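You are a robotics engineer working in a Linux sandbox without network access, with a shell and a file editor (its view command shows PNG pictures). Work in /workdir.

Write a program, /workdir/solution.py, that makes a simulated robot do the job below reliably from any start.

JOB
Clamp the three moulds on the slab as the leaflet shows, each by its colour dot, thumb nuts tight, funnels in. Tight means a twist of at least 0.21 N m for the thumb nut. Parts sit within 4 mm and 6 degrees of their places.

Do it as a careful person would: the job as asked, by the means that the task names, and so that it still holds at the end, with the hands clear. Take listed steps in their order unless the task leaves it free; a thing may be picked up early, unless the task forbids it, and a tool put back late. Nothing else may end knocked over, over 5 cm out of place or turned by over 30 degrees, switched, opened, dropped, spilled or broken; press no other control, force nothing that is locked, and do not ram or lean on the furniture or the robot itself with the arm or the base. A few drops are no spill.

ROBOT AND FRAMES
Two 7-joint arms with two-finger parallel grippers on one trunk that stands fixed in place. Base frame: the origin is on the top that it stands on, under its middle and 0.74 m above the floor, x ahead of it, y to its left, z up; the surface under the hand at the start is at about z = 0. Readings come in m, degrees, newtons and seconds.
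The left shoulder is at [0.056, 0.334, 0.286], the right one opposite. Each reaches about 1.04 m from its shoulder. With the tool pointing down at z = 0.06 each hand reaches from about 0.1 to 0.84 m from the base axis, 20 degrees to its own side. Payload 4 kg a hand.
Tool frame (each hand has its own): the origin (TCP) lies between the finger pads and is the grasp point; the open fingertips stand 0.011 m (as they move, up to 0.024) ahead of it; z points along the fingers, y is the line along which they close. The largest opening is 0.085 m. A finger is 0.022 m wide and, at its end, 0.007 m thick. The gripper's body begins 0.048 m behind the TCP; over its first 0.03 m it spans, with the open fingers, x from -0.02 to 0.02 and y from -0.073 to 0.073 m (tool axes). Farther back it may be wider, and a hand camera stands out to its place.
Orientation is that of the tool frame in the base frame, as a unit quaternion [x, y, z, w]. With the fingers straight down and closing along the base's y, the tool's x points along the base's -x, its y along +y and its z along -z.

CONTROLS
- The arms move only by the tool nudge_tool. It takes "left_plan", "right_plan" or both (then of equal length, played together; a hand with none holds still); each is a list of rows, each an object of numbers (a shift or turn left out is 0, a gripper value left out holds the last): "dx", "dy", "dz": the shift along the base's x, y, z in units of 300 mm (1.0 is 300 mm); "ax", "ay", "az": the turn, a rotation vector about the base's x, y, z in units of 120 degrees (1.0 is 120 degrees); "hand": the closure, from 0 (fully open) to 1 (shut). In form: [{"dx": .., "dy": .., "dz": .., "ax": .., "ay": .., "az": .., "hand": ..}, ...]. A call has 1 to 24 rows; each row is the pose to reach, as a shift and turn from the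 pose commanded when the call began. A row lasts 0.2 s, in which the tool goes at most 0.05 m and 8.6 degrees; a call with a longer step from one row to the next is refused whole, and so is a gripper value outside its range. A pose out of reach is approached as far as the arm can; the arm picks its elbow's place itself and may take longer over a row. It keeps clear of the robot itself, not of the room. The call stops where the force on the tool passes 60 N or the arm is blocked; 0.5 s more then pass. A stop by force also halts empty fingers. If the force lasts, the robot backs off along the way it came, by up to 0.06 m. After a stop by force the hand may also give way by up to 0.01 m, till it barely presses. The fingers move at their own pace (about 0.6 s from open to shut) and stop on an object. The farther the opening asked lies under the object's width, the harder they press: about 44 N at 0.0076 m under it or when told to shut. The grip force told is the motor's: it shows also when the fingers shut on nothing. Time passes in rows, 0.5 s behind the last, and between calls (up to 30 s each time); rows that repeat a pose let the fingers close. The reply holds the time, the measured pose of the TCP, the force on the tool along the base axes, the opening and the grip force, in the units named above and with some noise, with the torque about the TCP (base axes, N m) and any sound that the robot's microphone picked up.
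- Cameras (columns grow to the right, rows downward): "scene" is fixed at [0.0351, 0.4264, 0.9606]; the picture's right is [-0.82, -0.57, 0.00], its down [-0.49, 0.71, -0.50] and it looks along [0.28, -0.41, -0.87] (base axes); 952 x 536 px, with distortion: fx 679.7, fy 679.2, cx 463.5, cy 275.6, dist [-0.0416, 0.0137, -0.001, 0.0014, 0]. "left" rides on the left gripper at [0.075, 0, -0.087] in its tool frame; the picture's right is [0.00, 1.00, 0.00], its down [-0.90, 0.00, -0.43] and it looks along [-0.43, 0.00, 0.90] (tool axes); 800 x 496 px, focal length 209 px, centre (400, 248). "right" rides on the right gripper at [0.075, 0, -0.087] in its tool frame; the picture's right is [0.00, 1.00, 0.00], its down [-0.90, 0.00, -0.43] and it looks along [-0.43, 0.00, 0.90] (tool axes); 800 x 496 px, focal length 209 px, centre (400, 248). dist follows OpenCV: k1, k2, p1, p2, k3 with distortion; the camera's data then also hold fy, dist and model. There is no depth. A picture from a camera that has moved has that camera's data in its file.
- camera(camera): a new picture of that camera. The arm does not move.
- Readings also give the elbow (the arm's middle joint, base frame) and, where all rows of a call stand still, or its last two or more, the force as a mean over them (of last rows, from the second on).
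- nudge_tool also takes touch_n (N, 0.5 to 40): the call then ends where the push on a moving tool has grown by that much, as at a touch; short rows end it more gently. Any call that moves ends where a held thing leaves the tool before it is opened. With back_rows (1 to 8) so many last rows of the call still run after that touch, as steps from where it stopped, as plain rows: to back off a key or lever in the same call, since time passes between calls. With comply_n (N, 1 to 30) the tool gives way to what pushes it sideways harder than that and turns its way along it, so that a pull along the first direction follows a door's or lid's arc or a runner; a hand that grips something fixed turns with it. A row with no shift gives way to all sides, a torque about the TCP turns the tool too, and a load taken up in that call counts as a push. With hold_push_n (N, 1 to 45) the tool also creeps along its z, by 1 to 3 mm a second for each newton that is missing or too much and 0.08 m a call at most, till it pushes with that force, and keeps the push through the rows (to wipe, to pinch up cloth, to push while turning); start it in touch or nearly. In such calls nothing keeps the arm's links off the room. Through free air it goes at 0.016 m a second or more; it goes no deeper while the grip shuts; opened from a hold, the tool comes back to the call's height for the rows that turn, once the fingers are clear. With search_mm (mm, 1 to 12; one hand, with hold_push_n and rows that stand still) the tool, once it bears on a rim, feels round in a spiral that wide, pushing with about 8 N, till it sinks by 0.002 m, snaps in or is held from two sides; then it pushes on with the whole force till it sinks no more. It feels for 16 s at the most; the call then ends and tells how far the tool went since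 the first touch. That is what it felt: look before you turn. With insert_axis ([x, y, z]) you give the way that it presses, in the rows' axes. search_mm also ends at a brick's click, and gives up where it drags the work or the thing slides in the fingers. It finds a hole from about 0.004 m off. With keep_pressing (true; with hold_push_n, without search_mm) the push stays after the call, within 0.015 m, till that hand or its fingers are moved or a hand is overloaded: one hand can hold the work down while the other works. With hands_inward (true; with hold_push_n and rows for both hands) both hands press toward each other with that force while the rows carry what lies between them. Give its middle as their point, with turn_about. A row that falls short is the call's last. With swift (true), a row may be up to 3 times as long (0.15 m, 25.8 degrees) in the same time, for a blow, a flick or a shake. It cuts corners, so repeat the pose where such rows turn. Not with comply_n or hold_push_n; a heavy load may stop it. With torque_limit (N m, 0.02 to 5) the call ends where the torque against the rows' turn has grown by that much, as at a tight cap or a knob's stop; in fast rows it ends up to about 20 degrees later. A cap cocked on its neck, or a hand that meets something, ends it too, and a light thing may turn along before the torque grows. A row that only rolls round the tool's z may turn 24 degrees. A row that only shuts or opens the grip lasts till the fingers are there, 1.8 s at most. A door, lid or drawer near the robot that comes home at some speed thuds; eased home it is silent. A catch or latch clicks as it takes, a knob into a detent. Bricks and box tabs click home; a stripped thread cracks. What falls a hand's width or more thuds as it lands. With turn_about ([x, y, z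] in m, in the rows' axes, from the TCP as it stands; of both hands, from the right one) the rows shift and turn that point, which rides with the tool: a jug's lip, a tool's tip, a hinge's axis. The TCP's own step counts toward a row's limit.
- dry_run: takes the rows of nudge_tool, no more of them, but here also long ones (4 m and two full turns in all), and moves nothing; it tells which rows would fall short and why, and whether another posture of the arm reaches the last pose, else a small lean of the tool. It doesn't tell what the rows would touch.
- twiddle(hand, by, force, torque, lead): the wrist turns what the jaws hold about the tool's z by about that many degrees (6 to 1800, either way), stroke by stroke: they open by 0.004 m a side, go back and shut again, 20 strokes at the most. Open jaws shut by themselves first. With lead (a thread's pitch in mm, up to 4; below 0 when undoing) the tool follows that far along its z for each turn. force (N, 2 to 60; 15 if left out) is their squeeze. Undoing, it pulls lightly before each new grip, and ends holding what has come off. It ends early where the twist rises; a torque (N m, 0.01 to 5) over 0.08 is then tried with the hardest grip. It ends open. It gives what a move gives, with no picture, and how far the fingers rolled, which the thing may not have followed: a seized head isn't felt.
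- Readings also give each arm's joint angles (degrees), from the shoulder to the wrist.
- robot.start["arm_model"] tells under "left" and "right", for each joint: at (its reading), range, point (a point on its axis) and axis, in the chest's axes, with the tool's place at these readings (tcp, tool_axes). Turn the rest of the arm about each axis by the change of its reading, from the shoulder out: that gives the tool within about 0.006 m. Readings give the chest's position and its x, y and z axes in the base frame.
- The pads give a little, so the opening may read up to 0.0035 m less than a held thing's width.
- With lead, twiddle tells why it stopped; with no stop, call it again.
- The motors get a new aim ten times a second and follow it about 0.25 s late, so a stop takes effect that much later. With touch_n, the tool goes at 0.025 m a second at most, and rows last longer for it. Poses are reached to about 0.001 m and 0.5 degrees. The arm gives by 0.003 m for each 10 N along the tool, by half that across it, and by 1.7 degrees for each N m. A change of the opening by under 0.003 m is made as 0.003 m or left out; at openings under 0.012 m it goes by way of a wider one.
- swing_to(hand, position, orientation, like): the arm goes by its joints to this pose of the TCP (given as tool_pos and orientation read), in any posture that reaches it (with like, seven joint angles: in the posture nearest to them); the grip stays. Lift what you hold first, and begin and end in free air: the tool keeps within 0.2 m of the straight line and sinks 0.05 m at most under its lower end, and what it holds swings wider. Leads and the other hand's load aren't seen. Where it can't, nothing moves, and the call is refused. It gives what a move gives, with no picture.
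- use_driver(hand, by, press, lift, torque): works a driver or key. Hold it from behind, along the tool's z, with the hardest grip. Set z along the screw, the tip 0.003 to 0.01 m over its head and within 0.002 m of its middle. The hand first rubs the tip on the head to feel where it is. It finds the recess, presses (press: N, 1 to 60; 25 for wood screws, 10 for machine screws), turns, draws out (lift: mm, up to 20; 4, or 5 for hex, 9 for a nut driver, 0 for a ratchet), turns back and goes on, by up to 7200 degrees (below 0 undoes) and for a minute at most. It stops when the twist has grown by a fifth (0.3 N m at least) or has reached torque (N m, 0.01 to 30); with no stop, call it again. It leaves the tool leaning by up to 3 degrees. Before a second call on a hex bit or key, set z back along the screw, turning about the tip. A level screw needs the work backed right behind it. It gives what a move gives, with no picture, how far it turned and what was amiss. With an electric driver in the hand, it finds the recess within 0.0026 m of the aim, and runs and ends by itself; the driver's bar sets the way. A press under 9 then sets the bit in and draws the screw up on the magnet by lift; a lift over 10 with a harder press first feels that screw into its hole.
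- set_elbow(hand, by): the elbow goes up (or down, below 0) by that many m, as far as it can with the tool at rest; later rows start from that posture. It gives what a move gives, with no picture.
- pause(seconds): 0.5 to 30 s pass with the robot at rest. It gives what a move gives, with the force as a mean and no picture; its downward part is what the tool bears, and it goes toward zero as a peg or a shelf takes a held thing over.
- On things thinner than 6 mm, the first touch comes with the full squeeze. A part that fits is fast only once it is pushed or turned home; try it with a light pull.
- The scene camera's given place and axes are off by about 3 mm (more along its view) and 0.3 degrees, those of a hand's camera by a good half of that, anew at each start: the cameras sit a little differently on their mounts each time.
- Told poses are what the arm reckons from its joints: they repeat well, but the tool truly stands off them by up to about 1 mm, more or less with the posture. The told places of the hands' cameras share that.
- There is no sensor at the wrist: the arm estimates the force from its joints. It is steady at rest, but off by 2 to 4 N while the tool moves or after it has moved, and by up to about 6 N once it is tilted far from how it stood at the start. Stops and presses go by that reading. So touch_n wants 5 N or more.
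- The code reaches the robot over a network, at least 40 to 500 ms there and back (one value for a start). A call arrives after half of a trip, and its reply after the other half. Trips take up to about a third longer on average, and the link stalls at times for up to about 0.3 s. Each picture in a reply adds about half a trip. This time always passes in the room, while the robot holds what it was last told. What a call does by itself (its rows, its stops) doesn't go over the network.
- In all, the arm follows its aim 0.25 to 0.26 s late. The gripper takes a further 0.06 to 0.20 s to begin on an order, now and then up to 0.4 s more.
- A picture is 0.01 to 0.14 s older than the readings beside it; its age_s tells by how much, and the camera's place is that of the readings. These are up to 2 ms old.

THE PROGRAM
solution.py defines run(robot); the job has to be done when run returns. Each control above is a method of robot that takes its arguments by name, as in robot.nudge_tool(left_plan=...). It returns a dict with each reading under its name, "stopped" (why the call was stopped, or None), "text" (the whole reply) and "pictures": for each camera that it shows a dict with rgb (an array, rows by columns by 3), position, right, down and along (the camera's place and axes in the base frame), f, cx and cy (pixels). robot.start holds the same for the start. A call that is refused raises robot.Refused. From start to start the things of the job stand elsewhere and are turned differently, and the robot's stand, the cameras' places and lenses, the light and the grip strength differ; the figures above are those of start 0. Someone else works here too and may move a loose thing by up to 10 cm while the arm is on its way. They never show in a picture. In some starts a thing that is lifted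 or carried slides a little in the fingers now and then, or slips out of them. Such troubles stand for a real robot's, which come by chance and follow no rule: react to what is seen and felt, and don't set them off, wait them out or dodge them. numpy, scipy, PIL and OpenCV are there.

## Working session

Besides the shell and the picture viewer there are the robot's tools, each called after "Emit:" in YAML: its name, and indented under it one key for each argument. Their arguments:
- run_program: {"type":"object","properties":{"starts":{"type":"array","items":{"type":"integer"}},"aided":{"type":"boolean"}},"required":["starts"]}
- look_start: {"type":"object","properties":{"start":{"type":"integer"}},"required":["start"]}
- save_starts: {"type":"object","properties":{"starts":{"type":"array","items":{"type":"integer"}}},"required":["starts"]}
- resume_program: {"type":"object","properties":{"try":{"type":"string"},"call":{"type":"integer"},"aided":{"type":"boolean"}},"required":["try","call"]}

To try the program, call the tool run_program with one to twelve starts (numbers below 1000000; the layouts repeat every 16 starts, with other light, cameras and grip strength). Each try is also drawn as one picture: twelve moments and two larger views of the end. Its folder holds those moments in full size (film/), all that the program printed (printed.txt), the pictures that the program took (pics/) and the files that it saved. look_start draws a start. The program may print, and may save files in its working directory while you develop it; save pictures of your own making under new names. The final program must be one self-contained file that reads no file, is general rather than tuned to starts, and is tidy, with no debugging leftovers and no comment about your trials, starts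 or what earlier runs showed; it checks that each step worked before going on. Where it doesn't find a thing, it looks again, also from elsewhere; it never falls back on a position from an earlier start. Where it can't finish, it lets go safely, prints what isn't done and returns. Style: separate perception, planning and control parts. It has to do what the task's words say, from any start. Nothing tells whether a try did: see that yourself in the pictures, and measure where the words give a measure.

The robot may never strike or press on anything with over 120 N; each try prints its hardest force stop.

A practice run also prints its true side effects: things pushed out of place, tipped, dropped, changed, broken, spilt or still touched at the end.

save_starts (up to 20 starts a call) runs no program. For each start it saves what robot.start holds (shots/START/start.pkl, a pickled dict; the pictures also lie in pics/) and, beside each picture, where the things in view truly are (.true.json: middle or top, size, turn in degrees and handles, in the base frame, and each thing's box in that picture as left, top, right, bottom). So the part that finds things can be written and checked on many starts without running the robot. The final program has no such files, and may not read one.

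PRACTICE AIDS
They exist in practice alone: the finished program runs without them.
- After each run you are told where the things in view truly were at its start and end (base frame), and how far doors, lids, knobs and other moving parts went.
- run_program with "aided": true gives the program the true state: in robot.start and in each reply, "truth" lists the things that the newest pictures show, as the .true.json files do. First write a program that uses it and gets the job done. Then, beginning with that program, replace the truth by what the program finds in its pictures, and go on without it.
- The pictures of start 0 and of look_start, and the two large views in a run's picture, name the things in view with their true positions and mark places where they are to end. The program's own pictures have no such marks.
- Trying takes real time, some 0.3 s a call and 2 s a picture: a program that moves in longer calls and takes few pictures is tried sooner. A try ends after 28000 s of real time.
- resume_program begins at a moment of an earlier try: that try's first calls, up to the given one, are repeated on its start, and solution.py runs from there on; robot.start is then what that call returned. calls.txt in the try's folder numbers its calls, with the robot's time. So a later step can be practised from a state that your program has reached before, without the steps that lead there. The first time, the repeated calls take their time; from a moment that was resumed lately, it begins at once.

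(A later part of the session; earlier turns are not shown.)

View /tmp/t.png

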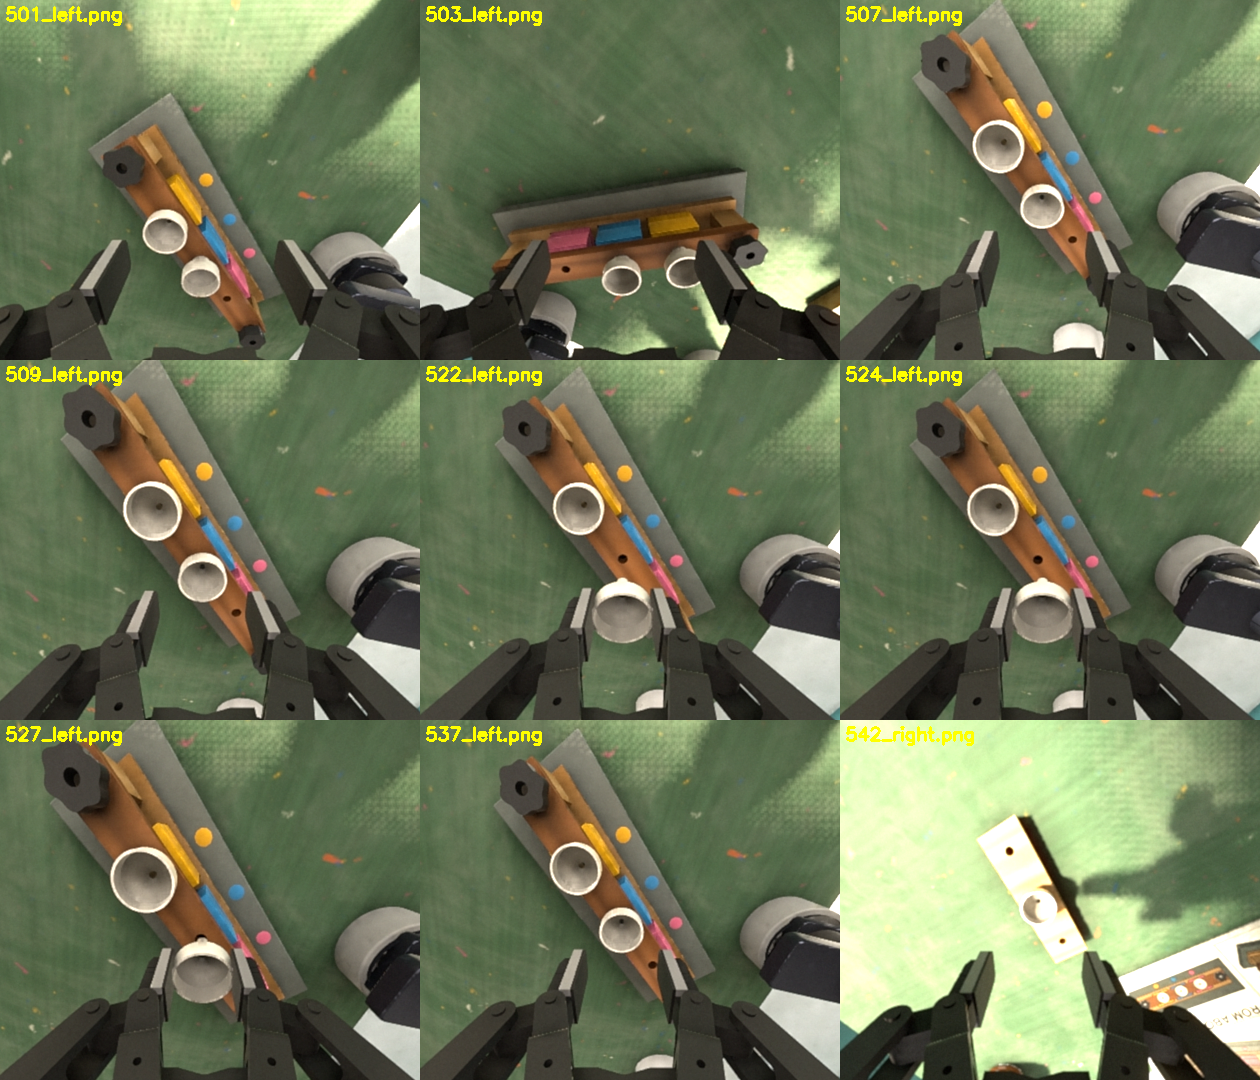

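Emit:
run_program:
  starts: [100000,110003,120004,130006,140009,150010,160013,170015,180001,190002,200007,210011]
  aided: false

```text
start 100000: the program ran to its end; ended at 1123 s after 543 calls; force stops 0; side effects: none; picture: runs/030_start100000/film.png
truly, at the start (base frame, m): clamping slab middle [0.356, -0.039, 0.045], turned -171.0 degrees; pocket frame middle [0.434, 0.104, 0.023], turned 174.0 degrees; clamp bar middle [0.269, -0.264, 0.006], turned -10.0 degrees; pink mould block middle [0.636, 0.282, 0.015], turned -74.0 degrees; pink mould cover middle [0.504, 0.416, 0.011], turned -60.0 degrees; small funnel middle [0.168, -0.247, 0.023], turned -170.0 degrees; blue mould block middle [0.376, 0.338, 0.015], turned 43.0 degrees; blue mould cover middle [0.184, 0.262, 0.011], turned 29.0 degrees; small funnel middle [0.233, -0.246, 0.034], turned -67.0 degrees; yellow mould block middle [0.472, 0.253, 0.015], turned -61.0 degrees; yellow mould cover middle [0.341, 0.208, 0.011], turned -142.0 degrees; small funnel middle [0.355, -0.425, 0.022], turned 177.0 degrees; thumb nut middle [0.279, -0.487, 0.009], turned -77.0 degrees; thumb nut middle [0.401, -0.498, 0.009], turned -122.0 degrees; leaflet middle [0.664, -0.175, 0.133], turned -93.0 degrees; wood stain tin middle [0.68, 0.45, 0.059], turned -78.0 degrees
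truly, at the end (base frame, m): clamping slab middle [0.356, -0.039, 0.045], turned -171.0 degrees; pocket frame middle [0.356, -0.039, 0.045], turned -172.0 degrees; clamp bar middle [0.356, -0.039, 0.074], turned 9.0 degrees; pink mould block middle [0.415, -0.03, 0.037], turned -172.0 degrees; pink mould cover middle [0.415, -0.03, 0.057], turned -171.0 degrees; small funnel middle [0.416, -0.03, 0.086], turned -134.0 degrees; blue mould block middle [0.355, -0.038, 0.037], turned 8.0 degrees; blue mould cover middle [0.355, -0.038, 0.057], turned 8.0 degrees; small funnel middle [0.356, -0.039, 0.086], turned 30.0 degrees; yellow mould block middle [0.296, -0.047, 0.037], turned -172.0 degrees; yellow mould cover middle [0.295, -0.047, 0.057], turned -171.0 degrees; small funnel middle [0.297, -0.049, 0.086], turned -55.0 degrees; thumb nut middle [0.235, -0.057, 0.088], turned -14.0 degrees; thumb nut middle [0.476, -0.021, 0.088], turned -126.0 degrees; funnel holder middle [0.371, -0.371, 0.014], turned -90.0 degrees
The moulds are clamped and the funnels are in.

start 110003: the program ran to its end; ended at 1426 s after 597 calls; force stops 0; side effects: none; picture: runs/030_start110003/film.png
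truly, at the start (base frame, m): clamping slab middle [0.215, 0.029, 0.045], turned -93.0 degrees; pocket frame middle [0.357, 0.068, 0.023], turned 90.0 degrees; clamp bar middle [0.204, -0.418, 0.006], turned -1.0 degrees; pink mould block middle [0.269, 0.295, 0.015], turned 55.0 degrees; pink mould cover middle [0.334, 0.414, 0.011], turned -137.0 degrees; small funnel middle [0.136, -0.195, 0.022], turned -33.0 degrees; blue mould block middle [0.002, 0.241, 0.015], turned -48.0 degrees; blue mould cover middle [0.026, 0.163, 0.011], turned -96.0 degrees; small funnel middle [0.274, -0.181, 0.022], turned -26.0 degrees; yellow mould block middle [0.16, 0.26, 0.015], turned -142.0 degrees; yellow mould cover middle [0.381, 0.53, 0.011], turned 135.0 degrees; small funnel middle [0.384, -0.201, 0.012], turned 16.0 degrees; thumb nut middle [-0.002, -0.215, 0.009], turned 158.0 degrees; thumb nut middle [0.177, -0.348, 0.009], turned 106.0 degrees; leaflet middle [0.566, -0.031, 0.133], turned -90.0 degrees; wood stain tin middle [0.58, 0.55, 0.059], turned -78.0 degrees
truly, at the end (base frame, m): clamping slab middle [0.215, 0.029, 0.045], turned -93.0 degrees; pocket frame middle [0.214, 0.029, 0.045], turned 87.0 degrees; clamp bar middle [0.215, 0.029, 0.074], turned 87.0 degrees; pink mould block middle [0.217, 0.089, 0.037], turned 87.0 degrees; pink mould cover middle [0.217, 0.089, 0.057], turned 87.0 degrees; small funnel middle [0.215, 0.029, 0.086], turned -4.0 degrees; blue mould block middle [0.214, 0.029, 0.037], turned -93.0 degrees; blue mould cover middle [0.213, 0.028, 0.057], turned 87.0 degrees; small funnel middle [0.212, -0.031, 0.086], turned -58.0 degrees; yellow mould block middle [0.212, -0.031, 0.037], turned -93.0 degrees; yellow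 mould cover middle [0.212, -0.031, 0.057], turned 88.0 degrees; small funnel middle [0.218, 0.089, 0.086], turned 34.0 degrees; thumb nut middle [0.221, 0.151, 0.088], turned -79.0 degrees; thumb nut middle [0.209, -0.092, 0.088], turned 57.0 degrees; lid middle [0.56, -0.51, 0.1], turned -107.0 degrees; wood stain tin middle [0.58, 0.55, 0.059], turned -78.0 degrees
the frame is not where it was
the fingers met something at the frame
The moulds are clamped and the funnels are in.

start 120004: the program ran to its end; ended at 1175 s after 486 calls; force stops 0; side effects: none; picture: runs/030_start120004/film.png
truly, at the start (base frame, m): clamping slab middle [0.272, 0.069, 0.045], turned 176.0 degrees; pocket frame middle [0.134, 0.526, 0.023], turned -67.0 degrees; clamp bar middle [0.389, -0.34, 0.006], turned 12.0 degrees; pink mould block middle [0.412, 0.312, 0.015], turned 70.0 degrees; pink mould cover middle [0.287, 0.244, 0.011], turned 17.0 degrees; small funnel middle [0.198, -0.066, 0.022], turned -172.0 degrees; blue mould block middle [0.423, 0.491, 0.015], turned 99.0 degrees; blue mould cover middle [0.453, 0.572, 0.011], turned 83.0 degrees; small funnel middle [0.292, -0.048, 0.022], turned 170.0 degrees; yellow mould block middle [0.155, 0.241, 0.015], turned -142.0 degrees; yellow mould cover middle [0.327, 0.556, 0.011], turned 6.0 degrees; small funnel middle [0.325, -0.157, 0.022], turned -146.0 degrees; thumb nut middle [0.175, -0.218, 0.009], turned -136.0 degrees; thumb nut middle [0.461, -0.15, 0.009], turned -99.0 degrees; leaflet middle [0.591, 0.096, 0.133], turned -89.0 degrees; funnel holder middle [0.32, -0.12, 0.014], turned -90.0 degrees
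truly, at the end (base frame, m): clamping slab middle [0.272, 0.067, 0.045], turned 175.0 degrees; pocket frame middle [0.272, 0.068, 0.045], turned 175.0 degrees; clamp bar middle [0.272, 0.067, 0.074], turned 175.0 degrees; pink mould block middle [0.331, 0.063, 0.037], turned -5.0 degrees; pink mould cover middle [0.331, 0.063, 0.057], turned -5.0 degrees; small funnel middle [0.272, 0.068, 0.086], turned -147.0 degrees; blue mould block middle [0.272, 0.067, 0.037], turned -5.0 degrees; blue mould cover middle [0.272, 0.067, 0.057], turned -4.0 degrees; small funnel middle [0.332, 0.062, 0.086], turned -165.0 degrees; yellow mould block middle [0.212, 0.073, 0.037], turned 175.0 degrees; yellow mould cover middle [0.213, 0.073, 0.057], turned 175.0 degrees; small funnel middle [0.213, 0.072, 0.086], turned -120.0 degrees; thumb nut middle [0.151, 0.077, 0.088], turned 170.0 degrees; thumb nut middle [0.394, 0.058, 0.088], turned -114.0 degrees
The moulds are clamped and the funnels are in.

start 130006: the program ran to its end; ended at 1184 s after 494 calls; force stops 0; side effects: none; picture: runs/030_start130006/film.png
truly, at the start (base frame, m): clamping slab middle [0.272, 0.144, 0.045], turned 122.0 degrees; pocket frame middle [0.335, 0.36, 0.023], turned 2.0 degrees; clamp bar middle [0.378, -0.066, 0.006], turned 6.0 degrees; pink mould block middle [0.487, 0.158, 0.015], turned -141.0 degrees; small funnel middle [0.29, -0.243, 0.022], turned 59.0 degrees; blue mould block middle [0.587, 0.388, 0.015], turned -87.0 degrees; blue mould cover middle [0.45, 0.471, 0.011], turned 133.0 degrees; small funnel middle [0.361, -0.229, 0.022], turned 3.0 degrees; yellow mould block middle [0.475, 0.258, 0.015], turned -167.0 degrees; yellow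 mould cover middle [0.295, 0.455, 0.011], turned 148.0 degrees; small funnel middle [0.52, -0.224, 0.022], turned -80.0 degrees; thumb nut middle [0.446, -0.362, 0.009], turned -106.0 degrees; thumb nut middle [0.602, -0.257, 0.009], turned -152.0 degrees; funnel holder middle [0.37, -0.17, 0.014], turned -90.0 degrees; leaflet middle [0.648, 0.077, 0.133], turned -87.0 degrees
truly, at the end (base frame, m): clamping slab middle [0.272, 0.144, 0.045], turned 122.0 degrees; pocket frame middle [0.272, 0.144, 0.045], turned -58.0 degrees; clamp bar middle [0.272, 0.144, 0.074], turned -58.0 degrees; pink mould block middle [0.304, 0.094, 0.037], turned 122.0 degrees; pink mould cover middle [0.304, 0.094, 0.057], turned -58.0 degrees; small funnel middle [0.272, 0.143, 0.086], turned 31.0 degrees; blue mould block middle [0.273, 0.145, 0.037], turned 122.0 degrees; blue mould cover middle [0.273, 0.145, 0.057], turned 122.0 degrees; small funnel middle [0.24, 0.194, 0.086], turned 25.0 degrees; yellow mould block middle [0.241, 0.194, 0.037], turned -59.0 degrees; yellow mould cover middle [0.241, 0.194, 0.057], turned 122.0 degrees; small funnel middle [0.303, 0.093, 0.086], turned -64.0 degrees; thumb nut middle [0.208, 0.247, 0.088], turned -14.0 degrees; thumb nut middle [0.337, 0.04, 0.088], turned -154.0 degrees
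the pink block is not where it was
the pink block is not where it was
The moulds are clamped and the funnels are in.

start 140009: the program ran to its end; ended at 1166 s after 523 calls; force stops 0; side effects: none; picture: runs/030_start140009/film.png
truly, at the start (base frame, m): clamping slab middle [0.264, -0.016, 0.045], turned -93.0 degrees; pocket frame middle [0.136, 0.013, 0.023], turned 93.0 degrees; clamp bar middle [0.309, -0.233, 0.006], turned -2.0 degrees; pink mould block middle [0.402, 0.016, 0.015], turned 163.0 degrees; pink mould cover middle [0.311, 0.199, 0.011], turned -50.0 degrees; small funnel middle [0.238, -0.383, 0.022], turned 18.0 degrees; blue mould block middle [0.41, 0.198, 0.015], turned 142.0 degrees; blue mould cover middle [0.341, 0.327, 0.011], turned 118.0 degrees; small funnel middle [0.295, -0.281, 0.012], turned -79.0 degrees; yellow mould block middle [0.484, 0.393, 0.015], turned -143.0 degrees; yellow mould cover middle [0.188, 0.227, 0.011], turned -111.0 degrees; small funnel middle [0.413, -0.295, 0.033], turned -80.0 degrees; thumb nut middle [0.249, -0.442, 0.009], turned 122.0 degrees; thumb nut middle [0.329, -0.395, 0.009], turned 86.0 degrees; funnel holder middle [0.354, -0.306, 0.014], turned -80.0 degrees; leaflet middle [0.601, 0.014, 0.133], turned -97.0 degrees
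truly, at the end (base frame, m): clamping slab middle [0.265, -0.017, 0.045], turned -93.0 degrees; pocket frame middle [0.265, -0.016, 0.045], turned 87.0 degrees; clamp bar middle [0.264, -0.016, 0.074], turned 87.0 degrees; pink mould block middle [0.267, 0.043, 0.037], turned 87.0 degrees; pink mould cover middle [0.267, 0.042, 0.057], turned -93.0 degrees; small funnel middle [0.262, -0.076, 0.086], turned -15.0 degrees; blue mould block middle [0.264, -0.017, 0.037], turned 87.0 degrees; blue mould cover middle [0.263, -0.017, 0.057], turned 87.0 degrees; small funnel middle [0.267, 0.044, 0.086], turned 108.0 degrees; yellow mould block middle [0.261, -0.076, 0.037], turned -94.0 degrees; yellow mould cover middle [0.261, -0.076, 0.057], turned 87.0 degrees; small funnel middle [0.264, -0.017, 0.086], turned -22.0 degrees; thumb nut middle [0.258, -0.139, 0.088], turned 55.0 degrees; thumb nut middle [0.271, 0.105, 0.088], turned 67.0 degrees; lid middle [0.61, -0.56, 0.1], turned -107.0 degrees; funnel holder middle [0.355, -0.31, 0.014], turned -78.0 degrees
The moulds are clamped and the funnels are in.

start 150010: the program ran to its end; ended at 1243 s after 591 calls; force stops 0; side effects: none; picture: runs/030_start150010/film.png
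truly, at the start (base frame, m): clamping slab middle [0.199, 0.07, 0.045], turned -94.0 degrees; pocket frame middle [0.32, 0.277, 0.023], turned 2.0 degrees; clamp bar middle [0.386, -0.144, 0.006], turned 3.0 degrees; pink mould block middle [0.35, 0.382, 0.015], turned 158.0 degrees; pink mould cover middle [0.456, 0.567, 0.011], turned -43.0 degrees; small funnel middle [0.242, -0.144, 0.022], turned -61.0 degrees; blue mould block middle [0.55, 0.409, 0.015], turned 114.0 degrees; blue mould cover middle [0.15, 0.484, 0.011], turned -97.0 degrees; small funnel middle [0.389, -0.158, 0.034], turned -5.0 degrees; yellow mould block middle [0.33, 0.187, 0.015], turned 75.0 degrees; yellow mould cover middle [0.236, 0.42, 0.011], turned 139.0 degrees; small funnel middle [0.463, -0.146, 0.034], turned -88.0 degrees; thumb nut middle [0.145, -0.179, 0.009], turned -119.0 degrees; thumb nut middle [0.403, -0.295, 0.009], turned -79.0 degrees; wood stain tin middle [0.68, 0.6, 0.059], turned -78.0 degrees; leaflet middle [0.66, 0.004, 0.133], turned -89.0 degrees
truly, at the end (base frame, m): clamping slab middle [0.199, 0.07, 0.045], turned -94.0 degrees; pocket frame middle [0.198, 0.07, 0.045], turned -94.0 degrees; clamp bar middle [0.199, 0.07, 0.074], turned 86.0 degrees; pink mould block middle [0.201, 0.129, 0.037], turned 86.0 degrees; pink mould cover middle [0.201, 0.128, 0.057], turned -94.0 degrees; small funnel middle [0.195, 0.01, 0.086], turned -97.0 degrees; blue mould block middle [0.197, 0.069, 0.037], turned 86.0 degrees; blue mould cover middle [0.197, 0.068, 0.057], turned 87.0 degrees; small funnel middle [0.202, 0.13, 0.086], turned 20.0 degrees; yellow mould block middle [0.193, 0.009, 0.037], turned 86.0 degrees; yellow mould cover middle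 [0.193, 0.009, 0.057], turned 86.0 degrees; small funnel middle [0.199, 0.071, 0.086], turned -64.0 degrees; thumb nut middle [0.19, -0.052, 0.088], turned -169.0 degrees; thumb nut middle [0.207, 0.192, 0.088], turned -28.0 degrees
The moulds are clamped and the funnels are in.

start 160013: the program ran to its end; ended at 1246 s after 484 calls; force stops 0; side effects: none; picture: runs/030_start160013/film.png
truly, at the start (base frame, m): clamping slab middle [0.45, 0.117, 0.045], turned -91.0 degrees; pocket frame middle [0.675, 0.258, 0.023], turned -178.0 degrees; clamp bar middle [0.287, 0.114, 0.006], turned 105.0 degrees; pink mould block middle [0.438, -0.101, 0.015], turned -21.0 degrees; pink mould cover middle [0.821, -0.188, 0.011], turned -27.0 degrees; small funnel middle [0.104, 0.035, 0.022], turned -126.0 degrees; blue mould block middle [0.593, 0.026, 0.015], turned 142.0 degrees; blue mould cover middle [0.727, -0.108, 0.011], turned 156.0 degrees; small funnel middle [0.187, -0.052, 0.033], turned -177.0 degrees; yellow mould block middle [0.659, -0.185, 0.015], turned -3.0 degrees; yellow mould cover middle [0.783, 0.088, 0.011], turned -7.0 degrees; small funnel middle [0.149, -0.162, 0.012], turned 134.0 degrees; thumb nut middle [0.123, 0.113, 0.009], turned 146.0 degrees; thumb nut middle [0.056, -0.103, 0.009], turned -40.0 degrees; leaflet middle [0.527, -0.319, 0.133], turned -180.0 degrees; funnel holder middle [0.187, -0.052, 0.014], turned -177.0 degrees
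truly, at the end (base frame, m): clamping slab middle [0.448, 0.117, 0.045], turned -90.0 degrees; pocket frame middle [0.448, 0.117, 0.045], turned 90.0 degrees; clamp bar middle [0.447, 0.116, 0.074], turned 90.0 degrees; pink mould block middle [0.447, 0.177, 0.037], turned 90.0 degrees; pink mould cover middle [0.447, 0.176, 0.057], turned 90.0 degrees; small funnel middle [0.448, 0.117, 0.086], turned -67.0 degrees; blue mould block middle [0.447, 0.117, 0.037], turned 90.0 degrees; blue mould cover middle [0.446, 0.116, 0.057], turned 90.0 degrees; small funnel middle [0.447, 0.057, 0.086], turned -148.0 degrees; yellow mould block middle [0.447, 0.057, 0.037], turned 89.0 degrees; yellow mould cover middle [0.447, 0.057, 0.057], turned -90.0 degrees; small funnel middle [0.448, 0.177, 0.086], turned 138.0 degrees; thumb nut middle [0.449, 0.239, 0.088], turned 153.0 degrees; thumb nut middle [0.447, -0.005, 0.088], turned -63.0 degrees
The moulds are clamped and the funnels are in.

start 170015: the program ran to its end; ended at 1220 s after 574 calls; force stops 0; side effects: none; picture: runs/030_start170015/film.png
truly, at the start (base frame, m): clamping slab middle [0.281, -0.114, 0.045], turned -158.0 degrees; pocket frame middle [0.289, 0.083, 0.023], turned 9.0 degrees; clamp bar middle [0.386, -0.312, 0.006], turned 10.0 degrees; pink mould block middle [0.317, 0.328, 0.015], turned -50.0 degrees; pink mould cover middle [0.411, 0.26, 0.011], turned 109.0 degrees; small funnel middle [0.27, -0.338, 0.034], turned -159.0 degrees; blue mould block middle [0.488, 0.099, 0.015], turned 149.0 degrees; blue mould cover middle [0.116, 0.217, 0.011], turned 18.0 degrees; small funnel middle [0.394, -0.313, 0.034], turned 23.0 degrees; yellow mould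 block middle [0.299, 0.199, 0.015], turned 49.0 degrees; yellow mould cover middle [0.479, 0.434, 0.011], turned 58.0 degrees; small funnel middle [0.486, -0.336, 0.022], turned 41.0 degrees; thumb nut middle [0.133, -0.282, 0.009], turned -111.0 degrees; thumb nut middle [0.36, -0.494, 0.009], turned -137.0 degrees; leaflet middle [0.678, -0.1, 0.133], turned -91.0 degrees; wood stain tin middle [0.68, 0.45, 0.059], turned -78.0 degrees
truly, at the end (base frame, m): clamping slab middle [0.281, -0.115, 0.045], turned -158.0 degrees; pocket frame middle [0.281, -0.115, 0.045], turned 22.0 degrees; clamp bar middle [0.281, -0.115, 0.074], turned 22.0 degrees; pink mould block middle [0.336, -0.093, 0.037], turned -158.0 degrees; pink mould cover middle [0.336, -0.093, 0.057], turned 23.0 degrees; small funnel middle [0.226, -0.138, 0.086], turned -105.0 degrees; blue mould block middle [0.28, -0.115, 0.037], turned -158.0 degrees; blue mould cover middle [0.279, -0.115, 0.057], turned 22.0 degrees; small funnel middle [0.337, -0.093, 0.086], turned 75.0 degrees; yellow mould block middle [0.226, -0.138, 0.037], turned 22.0 degrees; yellow mould cover middle [0.226, -0.138, 0.057], turned 23.0 degrees; small funnel middle [0.281, -0.116, 0.086], turned 122.0 degrees; thumb nut middle [0.168, -0.161, 0.088], turned -93.0 degrees; thumb nut middle [0.394, -0.069, 0.088], turned -89.0 degrees; funnel holder middle [0.396, -0.398, 0.014], turned -81.0 degrees
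The moulds are clamped and the funnels are in.

start 180001: the program ran to its end; ended at 1132 s after 494 calls; force stops 0; side effects: none; picture: runs/030_start180001/film.png
truly, at the start (base frame, m): clamping slab middle [0.28, 0.139, 0.045], turned 12.0 degrees; pocket frame middle [0.39, 0.453, 0.023], turned -9.0 degrees; clamp bar middle [0.324, 0.005, 0.006], turned -6.0 degrees; pink mould block middle [0.072, 0.56, 0.015], turned -174.0 degrees; pink mould cover middle [0.201, 0.603, 0.011], turned -73.0 degrees; small funnel middle [0.259, -0.031, 0.022], turned 21.0 degrees; blue mould block middle [0.326, 0.325, 0.015], turned 130.0 degrees; blue mould cover middle [0.366, 0.557, 0.011], turned -9.0 degrees; small funnel middle [0.316, -0.032, 0.015], turned -9.0 degrees; yellow mould block middle [0.442, 0.28, 0.015], turned -81.0 degrees; yellow mould cover middle [0.321, 0.678, 0.011], turned 17.0 degrees; small funnel middle [0.533, -0.043, 0.022], turned -1.0 degrees; thumb nut middle [0.382, -0.169, 0.009], turned -59.0 degrees; thumb nut middle [0.549, -0.136, 0.009], turned 58.0 degrees; funnel holder middle [0.31, -0.079, 0.014], turned -96.0 degrees; wood stain tin middle [0.68, 0.75, 0.059], turned -78.0 degrees
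truly, at the end (base frame, m): clamping slab middle [0.28, 0.138, 0.045], turned 12.0 degrees; pocket frame middle [0.28, 0.138, 0.045], turned 12.0 degrees; clamp bar middle [0.28, 0.138, 0.074], turned 12.0 degrees; pink mould block middle [0.222, 0.125, 0.037], turned -168.0 degrees; pink mould cover middle [0.223, 0.126, 0.057], turned -168.0 degrees; small funnel middle [0.339, 0.15, 0.086], turned 33.0 degrees; blue mould block middle [0.28, 0.138, 0.037], turned -169.0 degrees; blue mould cover middle [0.28, 0.138, 0.057], turned -168.0 degrees; small funnel middle [0.28, 0.138, 0.086], turned 91.0 degrees; yellow mould block middle [0.339, 0.151, 0.037], turned -169.0 degrees; yellow mould cover middle [0.339, 0.151, 0.057], turned -168.0 degrees; small funnel middle [0.221, 0.126, 0.086], turned 71.0 degrees; thumb nut middle [0.161, 0.113, 0.088], turned -78.0 degrees; thumb nut middle [0.4, 0.162, 0.088], turned 70.0 degrees
The moulds are clamped and the funnels are in.

start 190002: the program ran to its end; ended at 1244 s after 580 calls; force stops 0; side effects: none; picture: runs/030_start190002/film.png
truly, at the start (base frame, m): clamping slab middle [0.298, -0.081, 0.045], turned -90.0 degrees; pocket frame middle [0.209, 0.153, 0.023], turned -173.0 degrees; clamp bar middle [0.369, -0.281, 0.006], turned -1.0 degrees; pink mould block middle [0.417, 0.078, 0.015], turned 37.0 degrees; pink mould cover middle [0.212, 0.289, 0.011], turned -126.0 degrees; small funnel middle [0.256, -0.278, 0.034], turned 111.0 degrees; blue mould block middle [0.333, 0.292, 0.015], turned 44.0 degrees; blue mould cover middle [0.386, 0.432, 0.011], turned 84.0 degrees; small funnel middle [0.362, -0.279, 0.034], turned -92.0 degrees; yellow mould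 block middle [0.558, 0.206, 0.015], turned -42.0 degrees; yellow mould cover middle [0.313, 0.476, 0.011], turned 90.0 degrees; small funnel middle [0.453, -0.398, 0.012], turned -53.0 degrees; thumb nut middle [0.276, -0.443, 0.009], turned -134.0 degrees; thumb nut middle [0.489, -0.498, 0.009], turned -31.0 degrees; leaflet middle [0.672, -0.171, 0.133], turned -89.0 degrees; funnel holder middle [0.366, -0.358, 0.014], turned -84.0 degrees
truly, at the end (base frame, m): clamping slab middle [0.298, -0.081, 0.045], turned -90.0 degrees; pocket frame middle [0.298, -0.08, 0.045], turned 90.0 degrees; clamp bar middle [0.298, -0.08, 0.074], turned 90.0 degrees; pink mould block middle [0.297, -0.021, 0.037], turned 91.0 degrees; pink mould cover middle [0.297, -0.021, 0.057], turned -90.0 degrees; small funnel middle [0.298, -0.021, 0.086], turned 140.0 degrees; blue mould block middle [0.298, -0.081, 0.037], turned 90.0 degrees; blue mould cover middle [0.298, -0.082, 0.057], turned 90.0 degrees; small funnel middle [0.298, -0.08, 0.086], turned -31.0 degrees; yellow mould block middle [0.298, -0.14, 0.037], turned -90.0 degrees; yellow mould cover middle [0.297, -0.14, 0.057], turned -90.0 degrees; small funnel middle [0.297, -0.141, 0.086], turned -49.0 degrees; thumb nut middle [0.298, 0.041, 0.088], turned -48.0 degrees; thumb nut middle [0.298, -0.203, 0.088], turned 1.0 degrees; funnel holder middle [0.369, -0.359, 0.014], turned -84.0 degrees
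the part slipped out of the fingers
The moulds are clamped and the funnels are in.

start 200007: the program ran to its end; ended at 1274 s after 481 calls; force stops 0; side effects: none; picture: runs/030_start200007/film.png
truly, at the start (base frame, m): clamping slab middle [0.339, -0.033, 0.045], turned -173.0 degrees; pocket frame middle [0.396, 0.218, 0.023], turned 55.0 degrees; clamp bar middle [0.534, -0.165, 0.006], turned -9.0 degrees; pink mould block middle [0.374, 0.581, 0.015], turned 140.0 degrees; pink mould cover middle [0.259, 0.403, 0.011], turned -124.0 degrees; small funnel middle [0.185, -0.226, 0.012], turned -170.0 degrees; blue mould block middle [0.451, 0.416, 0.015], turned 154.0 degrees; blue mould cover middle [0.233, 0.577, 0.011], turned 93.0 degrees; small funnel middle [0.346, -0.281, 0.022], turned -72.0 degrees; yellow mould block middle [0.244, 0.178, 0.015], turned 39.0 degrees; yellow mould cover middle [0.56, 0.402, 0.011], turned 137.0 degrees; small funnel middle [0.341, -0.2, 0.033], turned -89.0 degrees; thumb nut middle [0.21, -0.274, 0.009], turned 15.0 degrees; thumb nut middle [0.42, -0.421, 0.009], turned 103.0 degrees; wood stain tin middle [0.68, 0.6, 0.059], turned -78.0 degrees; funnel holder middle [0.281, -0.201, 0.014], turned -89.0 degrees
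truly, at the end (base frame, m): clamping slab middle [0.34, -0.033, 0.045], turned -173.0 degrees; pocket frame middle [0.34, -0.033, 0.045], turned 7.0 degrees; clamp bar middle [0.339, -0.033, 0.074], turned 7.0 degrees; pink mould block middle [0.398, -0.025, 0.037], turned 7.0 degrees; pink mould cover middle [0.398, -0.026, 0.057], turned -173.0 degrees; small funnel middle [0.339, -0.034, 0.086], turned -118.0 degrees; blue mould block middle [0.339, -0.032, 0.037], turned 7.0 degrees; blue mould cover middle [0.338, -0.032, 0.057], turned 7.0 degrees; small funnel middle [0.28, -0.041, 0.086], turned -125.0 degrees; yellow mould block middle [0.28, -0.04, 0.037], turned 6.0 degrees; yellow mould cover middle [0.28, -0.04, 0.057], turned 7.0 degrees; small funnel middle [0.4, -0.026, 0.086], turned -52.0 degrees; thumb nut middle [0.461, -0.019, 0.088], turned 14.0 degrees; thumb nut middle [0.218, -0.047, 0.088], turned 98.0 degrees
The moulds are clamped and the funnels are in.

start 210011: the program ran to its end; ended at 1304 s after 553 calls; force stops 0; side effects: none; picture: runs/030_start210011/film.png
truly, at the start (base frame, m): clamping slab middle [0.367, 0.202, 0.045], turned -89.0 degrees; pocket frame middle [0.625, 0.228, 0.023], turned -11.0 degrees; clamp bar middle [0.251, 0.003, 0.006], turned -80.0 degrees; pink mould block middle [0.718, -0.01, 0.015], turned -131.0 degrees; pink mould cover middle [0.612, -0.053, 0.011], turned -114.0 degrees; small funnel middle [0.089, 0.118, 0.012], turned -157.0 degrees; blue mould block middle [0.461, -0.113, 0.015], turned 53.0 degrees; blue mould cover middle [0.504, 0.015, 0.011], turned -84.0 degrees; small funnel middle [0.247, 0.041, 0.034], turned 143.0 degrees; yellow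 mould block middle [0.852, -0.025, 0.015], turned -5.0 degrees; yellow mould cover middle [0.697, -0.241, 0.011], turned 88.0 degrees; small funnel middle [0.086, -0.023, 0.012], turned -89.0 degrees; thumb nut middle [0.008, 0.15, 0.009], turned -8.0 degrees; thumb nut middle [0.089, -0.138, 0.009], turned -65.0 degrees; leaflet middle [0.436, -0.264, 0.133], turned 179.0 degrees; funnel holder middle [0.149, 0.059, 0.014], turned 180.0 degrees
truly, at the end (base frame, m): clamping slab middle [0.366, 0.202, 0.045], turned -89.0 degrees; pocket frame middle [0.366, 0.201, 0.045], turned -89.0 degrees; clamp bar middle [0.366, 0.202, 0.074], turned -89.0 degrees; pink mould block middle [0.365, 0.26, 0.037], turned -89.0 degrees; pink mould cover middle [0.365, 0.26, 0.057], turned -89.0 degrees; small funnel middle [0.366, 0.202, 0.086], turned 134.0 degrees; blue mould block middle [0.366, 0.202, 0.037], turned 91.0 degrees; blue mould cover middle [0.366, 0.202, 0.057], turned -88.0 degrees; small funnel middle [0.367, 0.142, 0.086], turned 57.0 degrees; yellow mould block middle [0.367, 0.14, 0.037], turned 91.0 degrees; yellow mould cover middle [0.367, 0.14, 0.057], turned 92.0 degrees; small funnel middle [0.365, 0.262, 0.086], turned 179.0 degrees; thumb nut middle [0.368, 0.08, 0.088], turned -143.0 degrees; thumb nut middle [0.364, 0.324, 0.088], turned 63.0 degrees
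the blue block is not where it was
the funnel is not where it was
The moulds are clamped and the funnels are in.
```

```bash
cd /workdir && cp solution.py /workdir/dev/final_solution.py && grep -n "def twiddle" -A22 solution.py && grep -n "^NUT_\|^STUD_" solution.py && tail -3 runs/030_start100000/calls.txt && grep -n "fingers met something" -B14 -A3 solution.py
```

```text
2097:    def twiddle(self, degrees, torque):
2098-        """Turn the nut between the jaws; returns whether its twist reached the torque, and how far it went down."""
2099-        reply = self.link.call("twiddle", hand=self.side, by=degrees, force=15, torque=torque, lead=1000 * LEAD)
2100-        return "torque asked for" in (reply["stopped"] or ""), reply.get("fingers rolled", 0) / 360 * LEAD
2101-
2102-    def settle(self):
2103-        self.link.call("pause", seconds=1.0)
2104-
2105-    def set_opening(self, opening):
2106-        if abs(opening - self.opening) > 0.001:
2107-            self.play([self.row(closure=np.clip(1 - opening / FULL_OPENING, 0, 1))] * 2)
2108-
2109-    def look(self):
2110-        """A view from the hand's camera."""
2111-        picture = self.link.call("camera", camera=self.side)["pictures"][self.side]
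2112-        axes = np.column_stack([picture[name] for name in ("right", "down", "along")])
2113-        place = pose(picture["position"], Rotation.from_matrix(axes).as_matrix())
2114-        tool = place @ inverse(CAMERA_MOUNT)
2115-        self.bias = tool[:3, 3] - self.reading("tool_pos")
2116-        blockers = [solid.moved(tool) for solid in hand_solids(self.opening)] + self.chain.blockers(self.joints)[:-1]
2117-        blockers += self.other.chain.blockers(self.other.joints) + [Solid(s.place, s.half + 0.004, s.is_round) for s in TRUNK]
2118-        return View(picture, place if self.mount_error is None else place @ self.mount_error, tool, blockers)
2119-
2303:NUT_TORQUE = 0.32
541 1114.7 s camera
542 1118.9 s swing_to
543 1122.7 s swing_to
2360-        stance, grasp = self.transfer.pick, self.transfer.grasp
2361-        back = pose(0.04 * unit(stance.way))
2362-        arm.set_opening(stance.opening)
2363-        self.travel(arm, stance.joints)
2364-        for _ in range(2):
2365-            view = arm.look()
2366-            shown = self.bench.review(view, thing)
2367-            goal = self.keeping_spin(thing, thing.pose, stance.tool @ inverse(grasp.tool)) @ grasp.tool
2368-            offset, rotation = difference(stance.tool, goal)
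2369-            if not shown or np.linalg.norm(offset) > 0.012 or np.linalg.norm(rotation) > 12:
2370-                raise Trouble(f"the {thing.name} is not where it was")
2371-            arm.move(back @ goal)
2372-        arm.align(back @ goal)
2373-        if arm.creep(goal[:3, 3] + 0.003 * unit(stance.way), 0.004) or arm.creep(goal[:3, 3], 0.0015):
2374:            raise Trouble(f"the fingers met something at the {thing.name}")
2375-        arm.align(goal, 0.0005)
2376-
2377-    def grip(self, arm, thing):
```

View /workdir/runs/030_start110003/film.png

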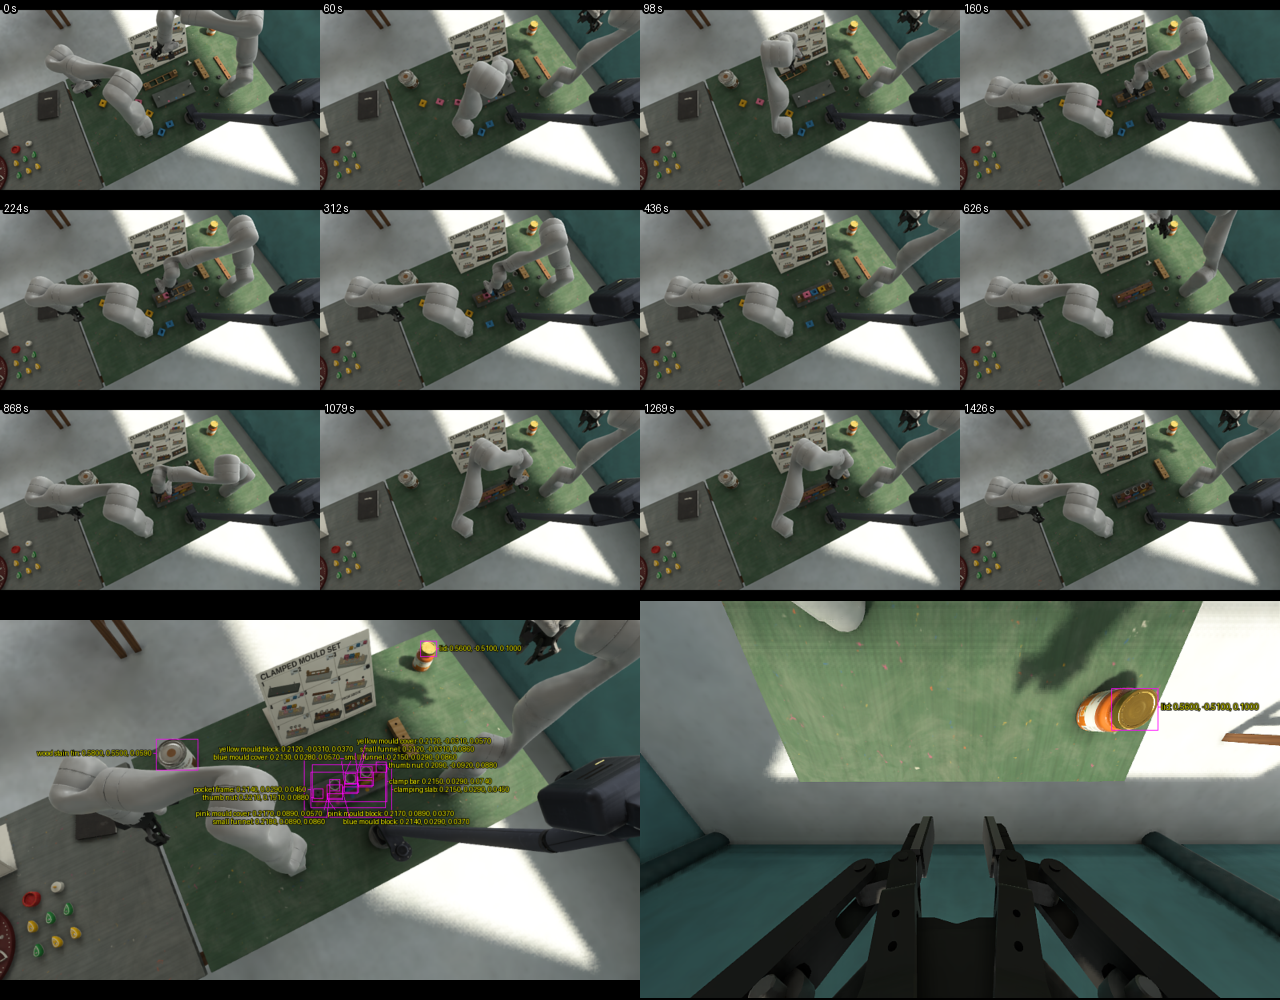

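```bash
cd /workdir && cat > solution.py <<'E'
import numpy as np
from scipy.spatial.transform import Rotation as R
def nuts(reply):
    return [(np.round(t.get("middle"),4).tolist(), t.get("turn", t.get("turned"))) for t in reply.get("truth", []) if "nut" in t.get("name","")]
def run(robot):
    rep = robot.camera(camera="scene")
    print([t for t in rep.get("truth", []) if "nut" in str(t)])
    for xy, turn in (((0.235,-0.057),-14+30), ((0.476,-0.021),-126+120+30)):
        q = (R.from_euler("z", turn, degrees=True)*R.from_quat([0,1,0,0])).as_quat().tolist()
        robot.nudge_tool(right_plan=[{"hand":0.35}]*3)
        robot.swing_to(hand="right", position=[xy[0],xy[1],0.22], orientation=q)
        r = robot.nudge_tool(right_plan=[{"dz":-0.04*k/0.3} for k in (1,2,2.5)])
        z = r["right_tool_pos"][2]
        r = robot.nudge_tool(right_plan=[{"dz":(0.103-z)/0.3}], touch_n=8)
        r = robot.nudge_tool(right_plan=[{"hand":1}]*3)
        print("at", r["right_tool_pos"], r["right_finger_gap"])
        r = robot.pause(seconds=1)
        t0 = r["right_ft_torque"][2]; total=0
        for k in range(40):
            r = robot.nudge_tool(right_plan=[{"az":-0.8/120}]*3); total+=0.8
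            t = r["right_ft_torque"][2]-t0
            print(round(total,1), round(t,3), r["right_finger_gap"], end=" | ")
            if abs(t)>0.25: break
        print()
        robot.nudge_tool(right_plan=[{"hand":0.35}]*3)
        robot.nudge_tool(right_plan=[{"dz":0.04*k/0.3} for k in (1,2,3)])
    robot.swing_to(hand="right", position=[0.4,-0.4,0.3], orientation=[0,1,0,0])
    rep = robot.camera(camera="scene")
    print([t for t in rep.get("truth", []) if "nut" in str(t)])
E
```

```text
(no output)
```

Emit:
resume_program:
  try: "030_start100000"
  call: 543
  aided: true

```text
start 100000: the program ran to its end; ended at 1176 s after 39 calls; force stops 0; side effects: none; picture: runs/031_start100000/film.png
truly, at the start (base frame, m): clamping slab middle [0.356, -0.039, 0.045], turned -171.0 degrees; pocket frame middle [0.434, 0.104, 0.023], turned 174.0 degrees; clamp bar middle [0.269, -0.264, 0.006], turned -10.0 degrees; pink mould block middle [0.636, 0.282, 0.015], turned -74.0 degrees; pink mould cover middle [0.504, 0.416, 0.011], turned -60.0 degrees; small funnel middle [0.168, -0.247, 0.023], turned -170.0 degrees; blue mould block middle [0.376, 0.338, 0.015], turned 43.0 degrees; blue mould cover middle [0.184, 0.262, 0.011], turned 29.0 degrees; small funnel middle [0.233, -0.246, 0.034], turned -67.0 degrees; yellow mould block middle [0.472, 0.253, 0.015], turned -61.0 degrees; yellow mould cover middle [0.341, 0.208, 0.011], turned -142.0 degrees; small funnel middle [0.355, -0.425, 0.022], turned 177.0 degrees; thumb nut middle [0.279, -0.487, 0.009], turned -77.0 degrees; thumb nut middle [0.401, -0.498, 0.009], turned -122.0 degrees; leaflet middle [0.664, -0.175, 0.133], turned -93.0 degrees; wood stain tin middle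 [0.68, 0.45, 0.059], turned -78.0 degrees
truly, at the end (base frame, m): clamping slab middle [0.356, -0.039, 0.045], turned -171.0 degrees; pocket frame middle [0.356, -0.039, 0.045], turned -172.0 degrees; clamp bar middle [0.356, -0.04, 0.074], turned 9.0 degrees; pink mould block middle [0.415, -0.03, 0.037], turned -172.0 degrees; pink mould cover middle [0.415, -0.03, 0.057], turned -171.0 degrees; small funnel middle [0.416, -0.031, 0.086], turned -134.0 degrees; blue mould block middle [0.355, -0.038, 0.037], turned 8.0 degrees; blue mould cover middle [0.355, -0.038, 0.057], turned 8.0 degrees; small funnel middle [0.356, -0.039, 0.086], turned 30.0 degrees; yellow mould block middle [0.296, -0.047, 0.037], turned -172.0 degrees; yellow mould cover middle [0.295, -0.047, 0.057], turned -171.0 degrees; small funnel middle [0.297, -0.049, 0.086], turned -55.0 degrees; thumb nut middle [0.235, -0.057, 0.088], turned -21.0 degrees; thumb nut middle [0.476, -0.021, 0.088], turned -127.0 degrees; funnel holder middle [0.371, -0.371, 0.014], turned -90.0 degrees; lid middle [0.66, -0.61, 0.1], turned -107.0 degrees
[{'name': 'thumb nut', 'centre': [0.235, -0.057, 0.088], 'size': [0.031, 0.031, 0.017], 'yaw': -14.0, 'tilt': 0, 'foot_top_z': [0.08, 0.097]}, {'name': 'thumb nut', 'centre': [0.476, -0.021, 0.088], 'size': [0.031, 0.031, 0.017], 'yaw': -126.0, 'tilt': 0, 'foot_top_z': [0.08, 0.097]}]
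at [0.2352, -0.0577, 0.1035] 0.0296
0.8 0.14 0.0296 | 1.6 -0.03 0.0296 | 2.4 0.06 0.0296 | 3.2 0.02 0.0292 | 4.0 -0.05 0.0292 | 4.8 0.08 0.0288 | 5.6 0.09 0.0288 | 6.4 0.17 0.0288 | 7.2 0.21 0.0288 | 8.0 0.15 0.0288 | 8.8 0.24 0.0288 | 9.6 0.17 0.0288 | 10.4 0.13 0.0288 | 11.2 0.2 0.0284 | 12.0 0.24 0.0284 | 12.8 0.15 0.0284 | 13.6 0.18 0.0284 | 14.4 0.14 0.0284 | 15.2 0.32 0.0284 | 
at [0.4757, -0.0212, 0.1037] 0.0296
0.8 0.31 0.0296 | 
[{'name': 'thumb nut', 'centre': [0.235, -0.057, 0.088], 'size': [0.031, 0.031, 0.017], 'yaw': -21.0, 'tilt': 0, 'foot_top_z': [0.08, 0.097]}, {'name': 'thumb nut', 'centre': [0.476, -0.021, 0.088], 'size': [0.031, 0.031, 0.017], 'yaw': -127.0, 'tilt': 0, 'foot_top_z': [0.08, 0.097]}]
```

```bash
cd /workdir && cp solution.py dev/probe_twist.py && cp dev/final_solution.py solution.py && md5sum solution.py
```

```text
9134346629239b2d32c95b19b31a2704  solution.py
```

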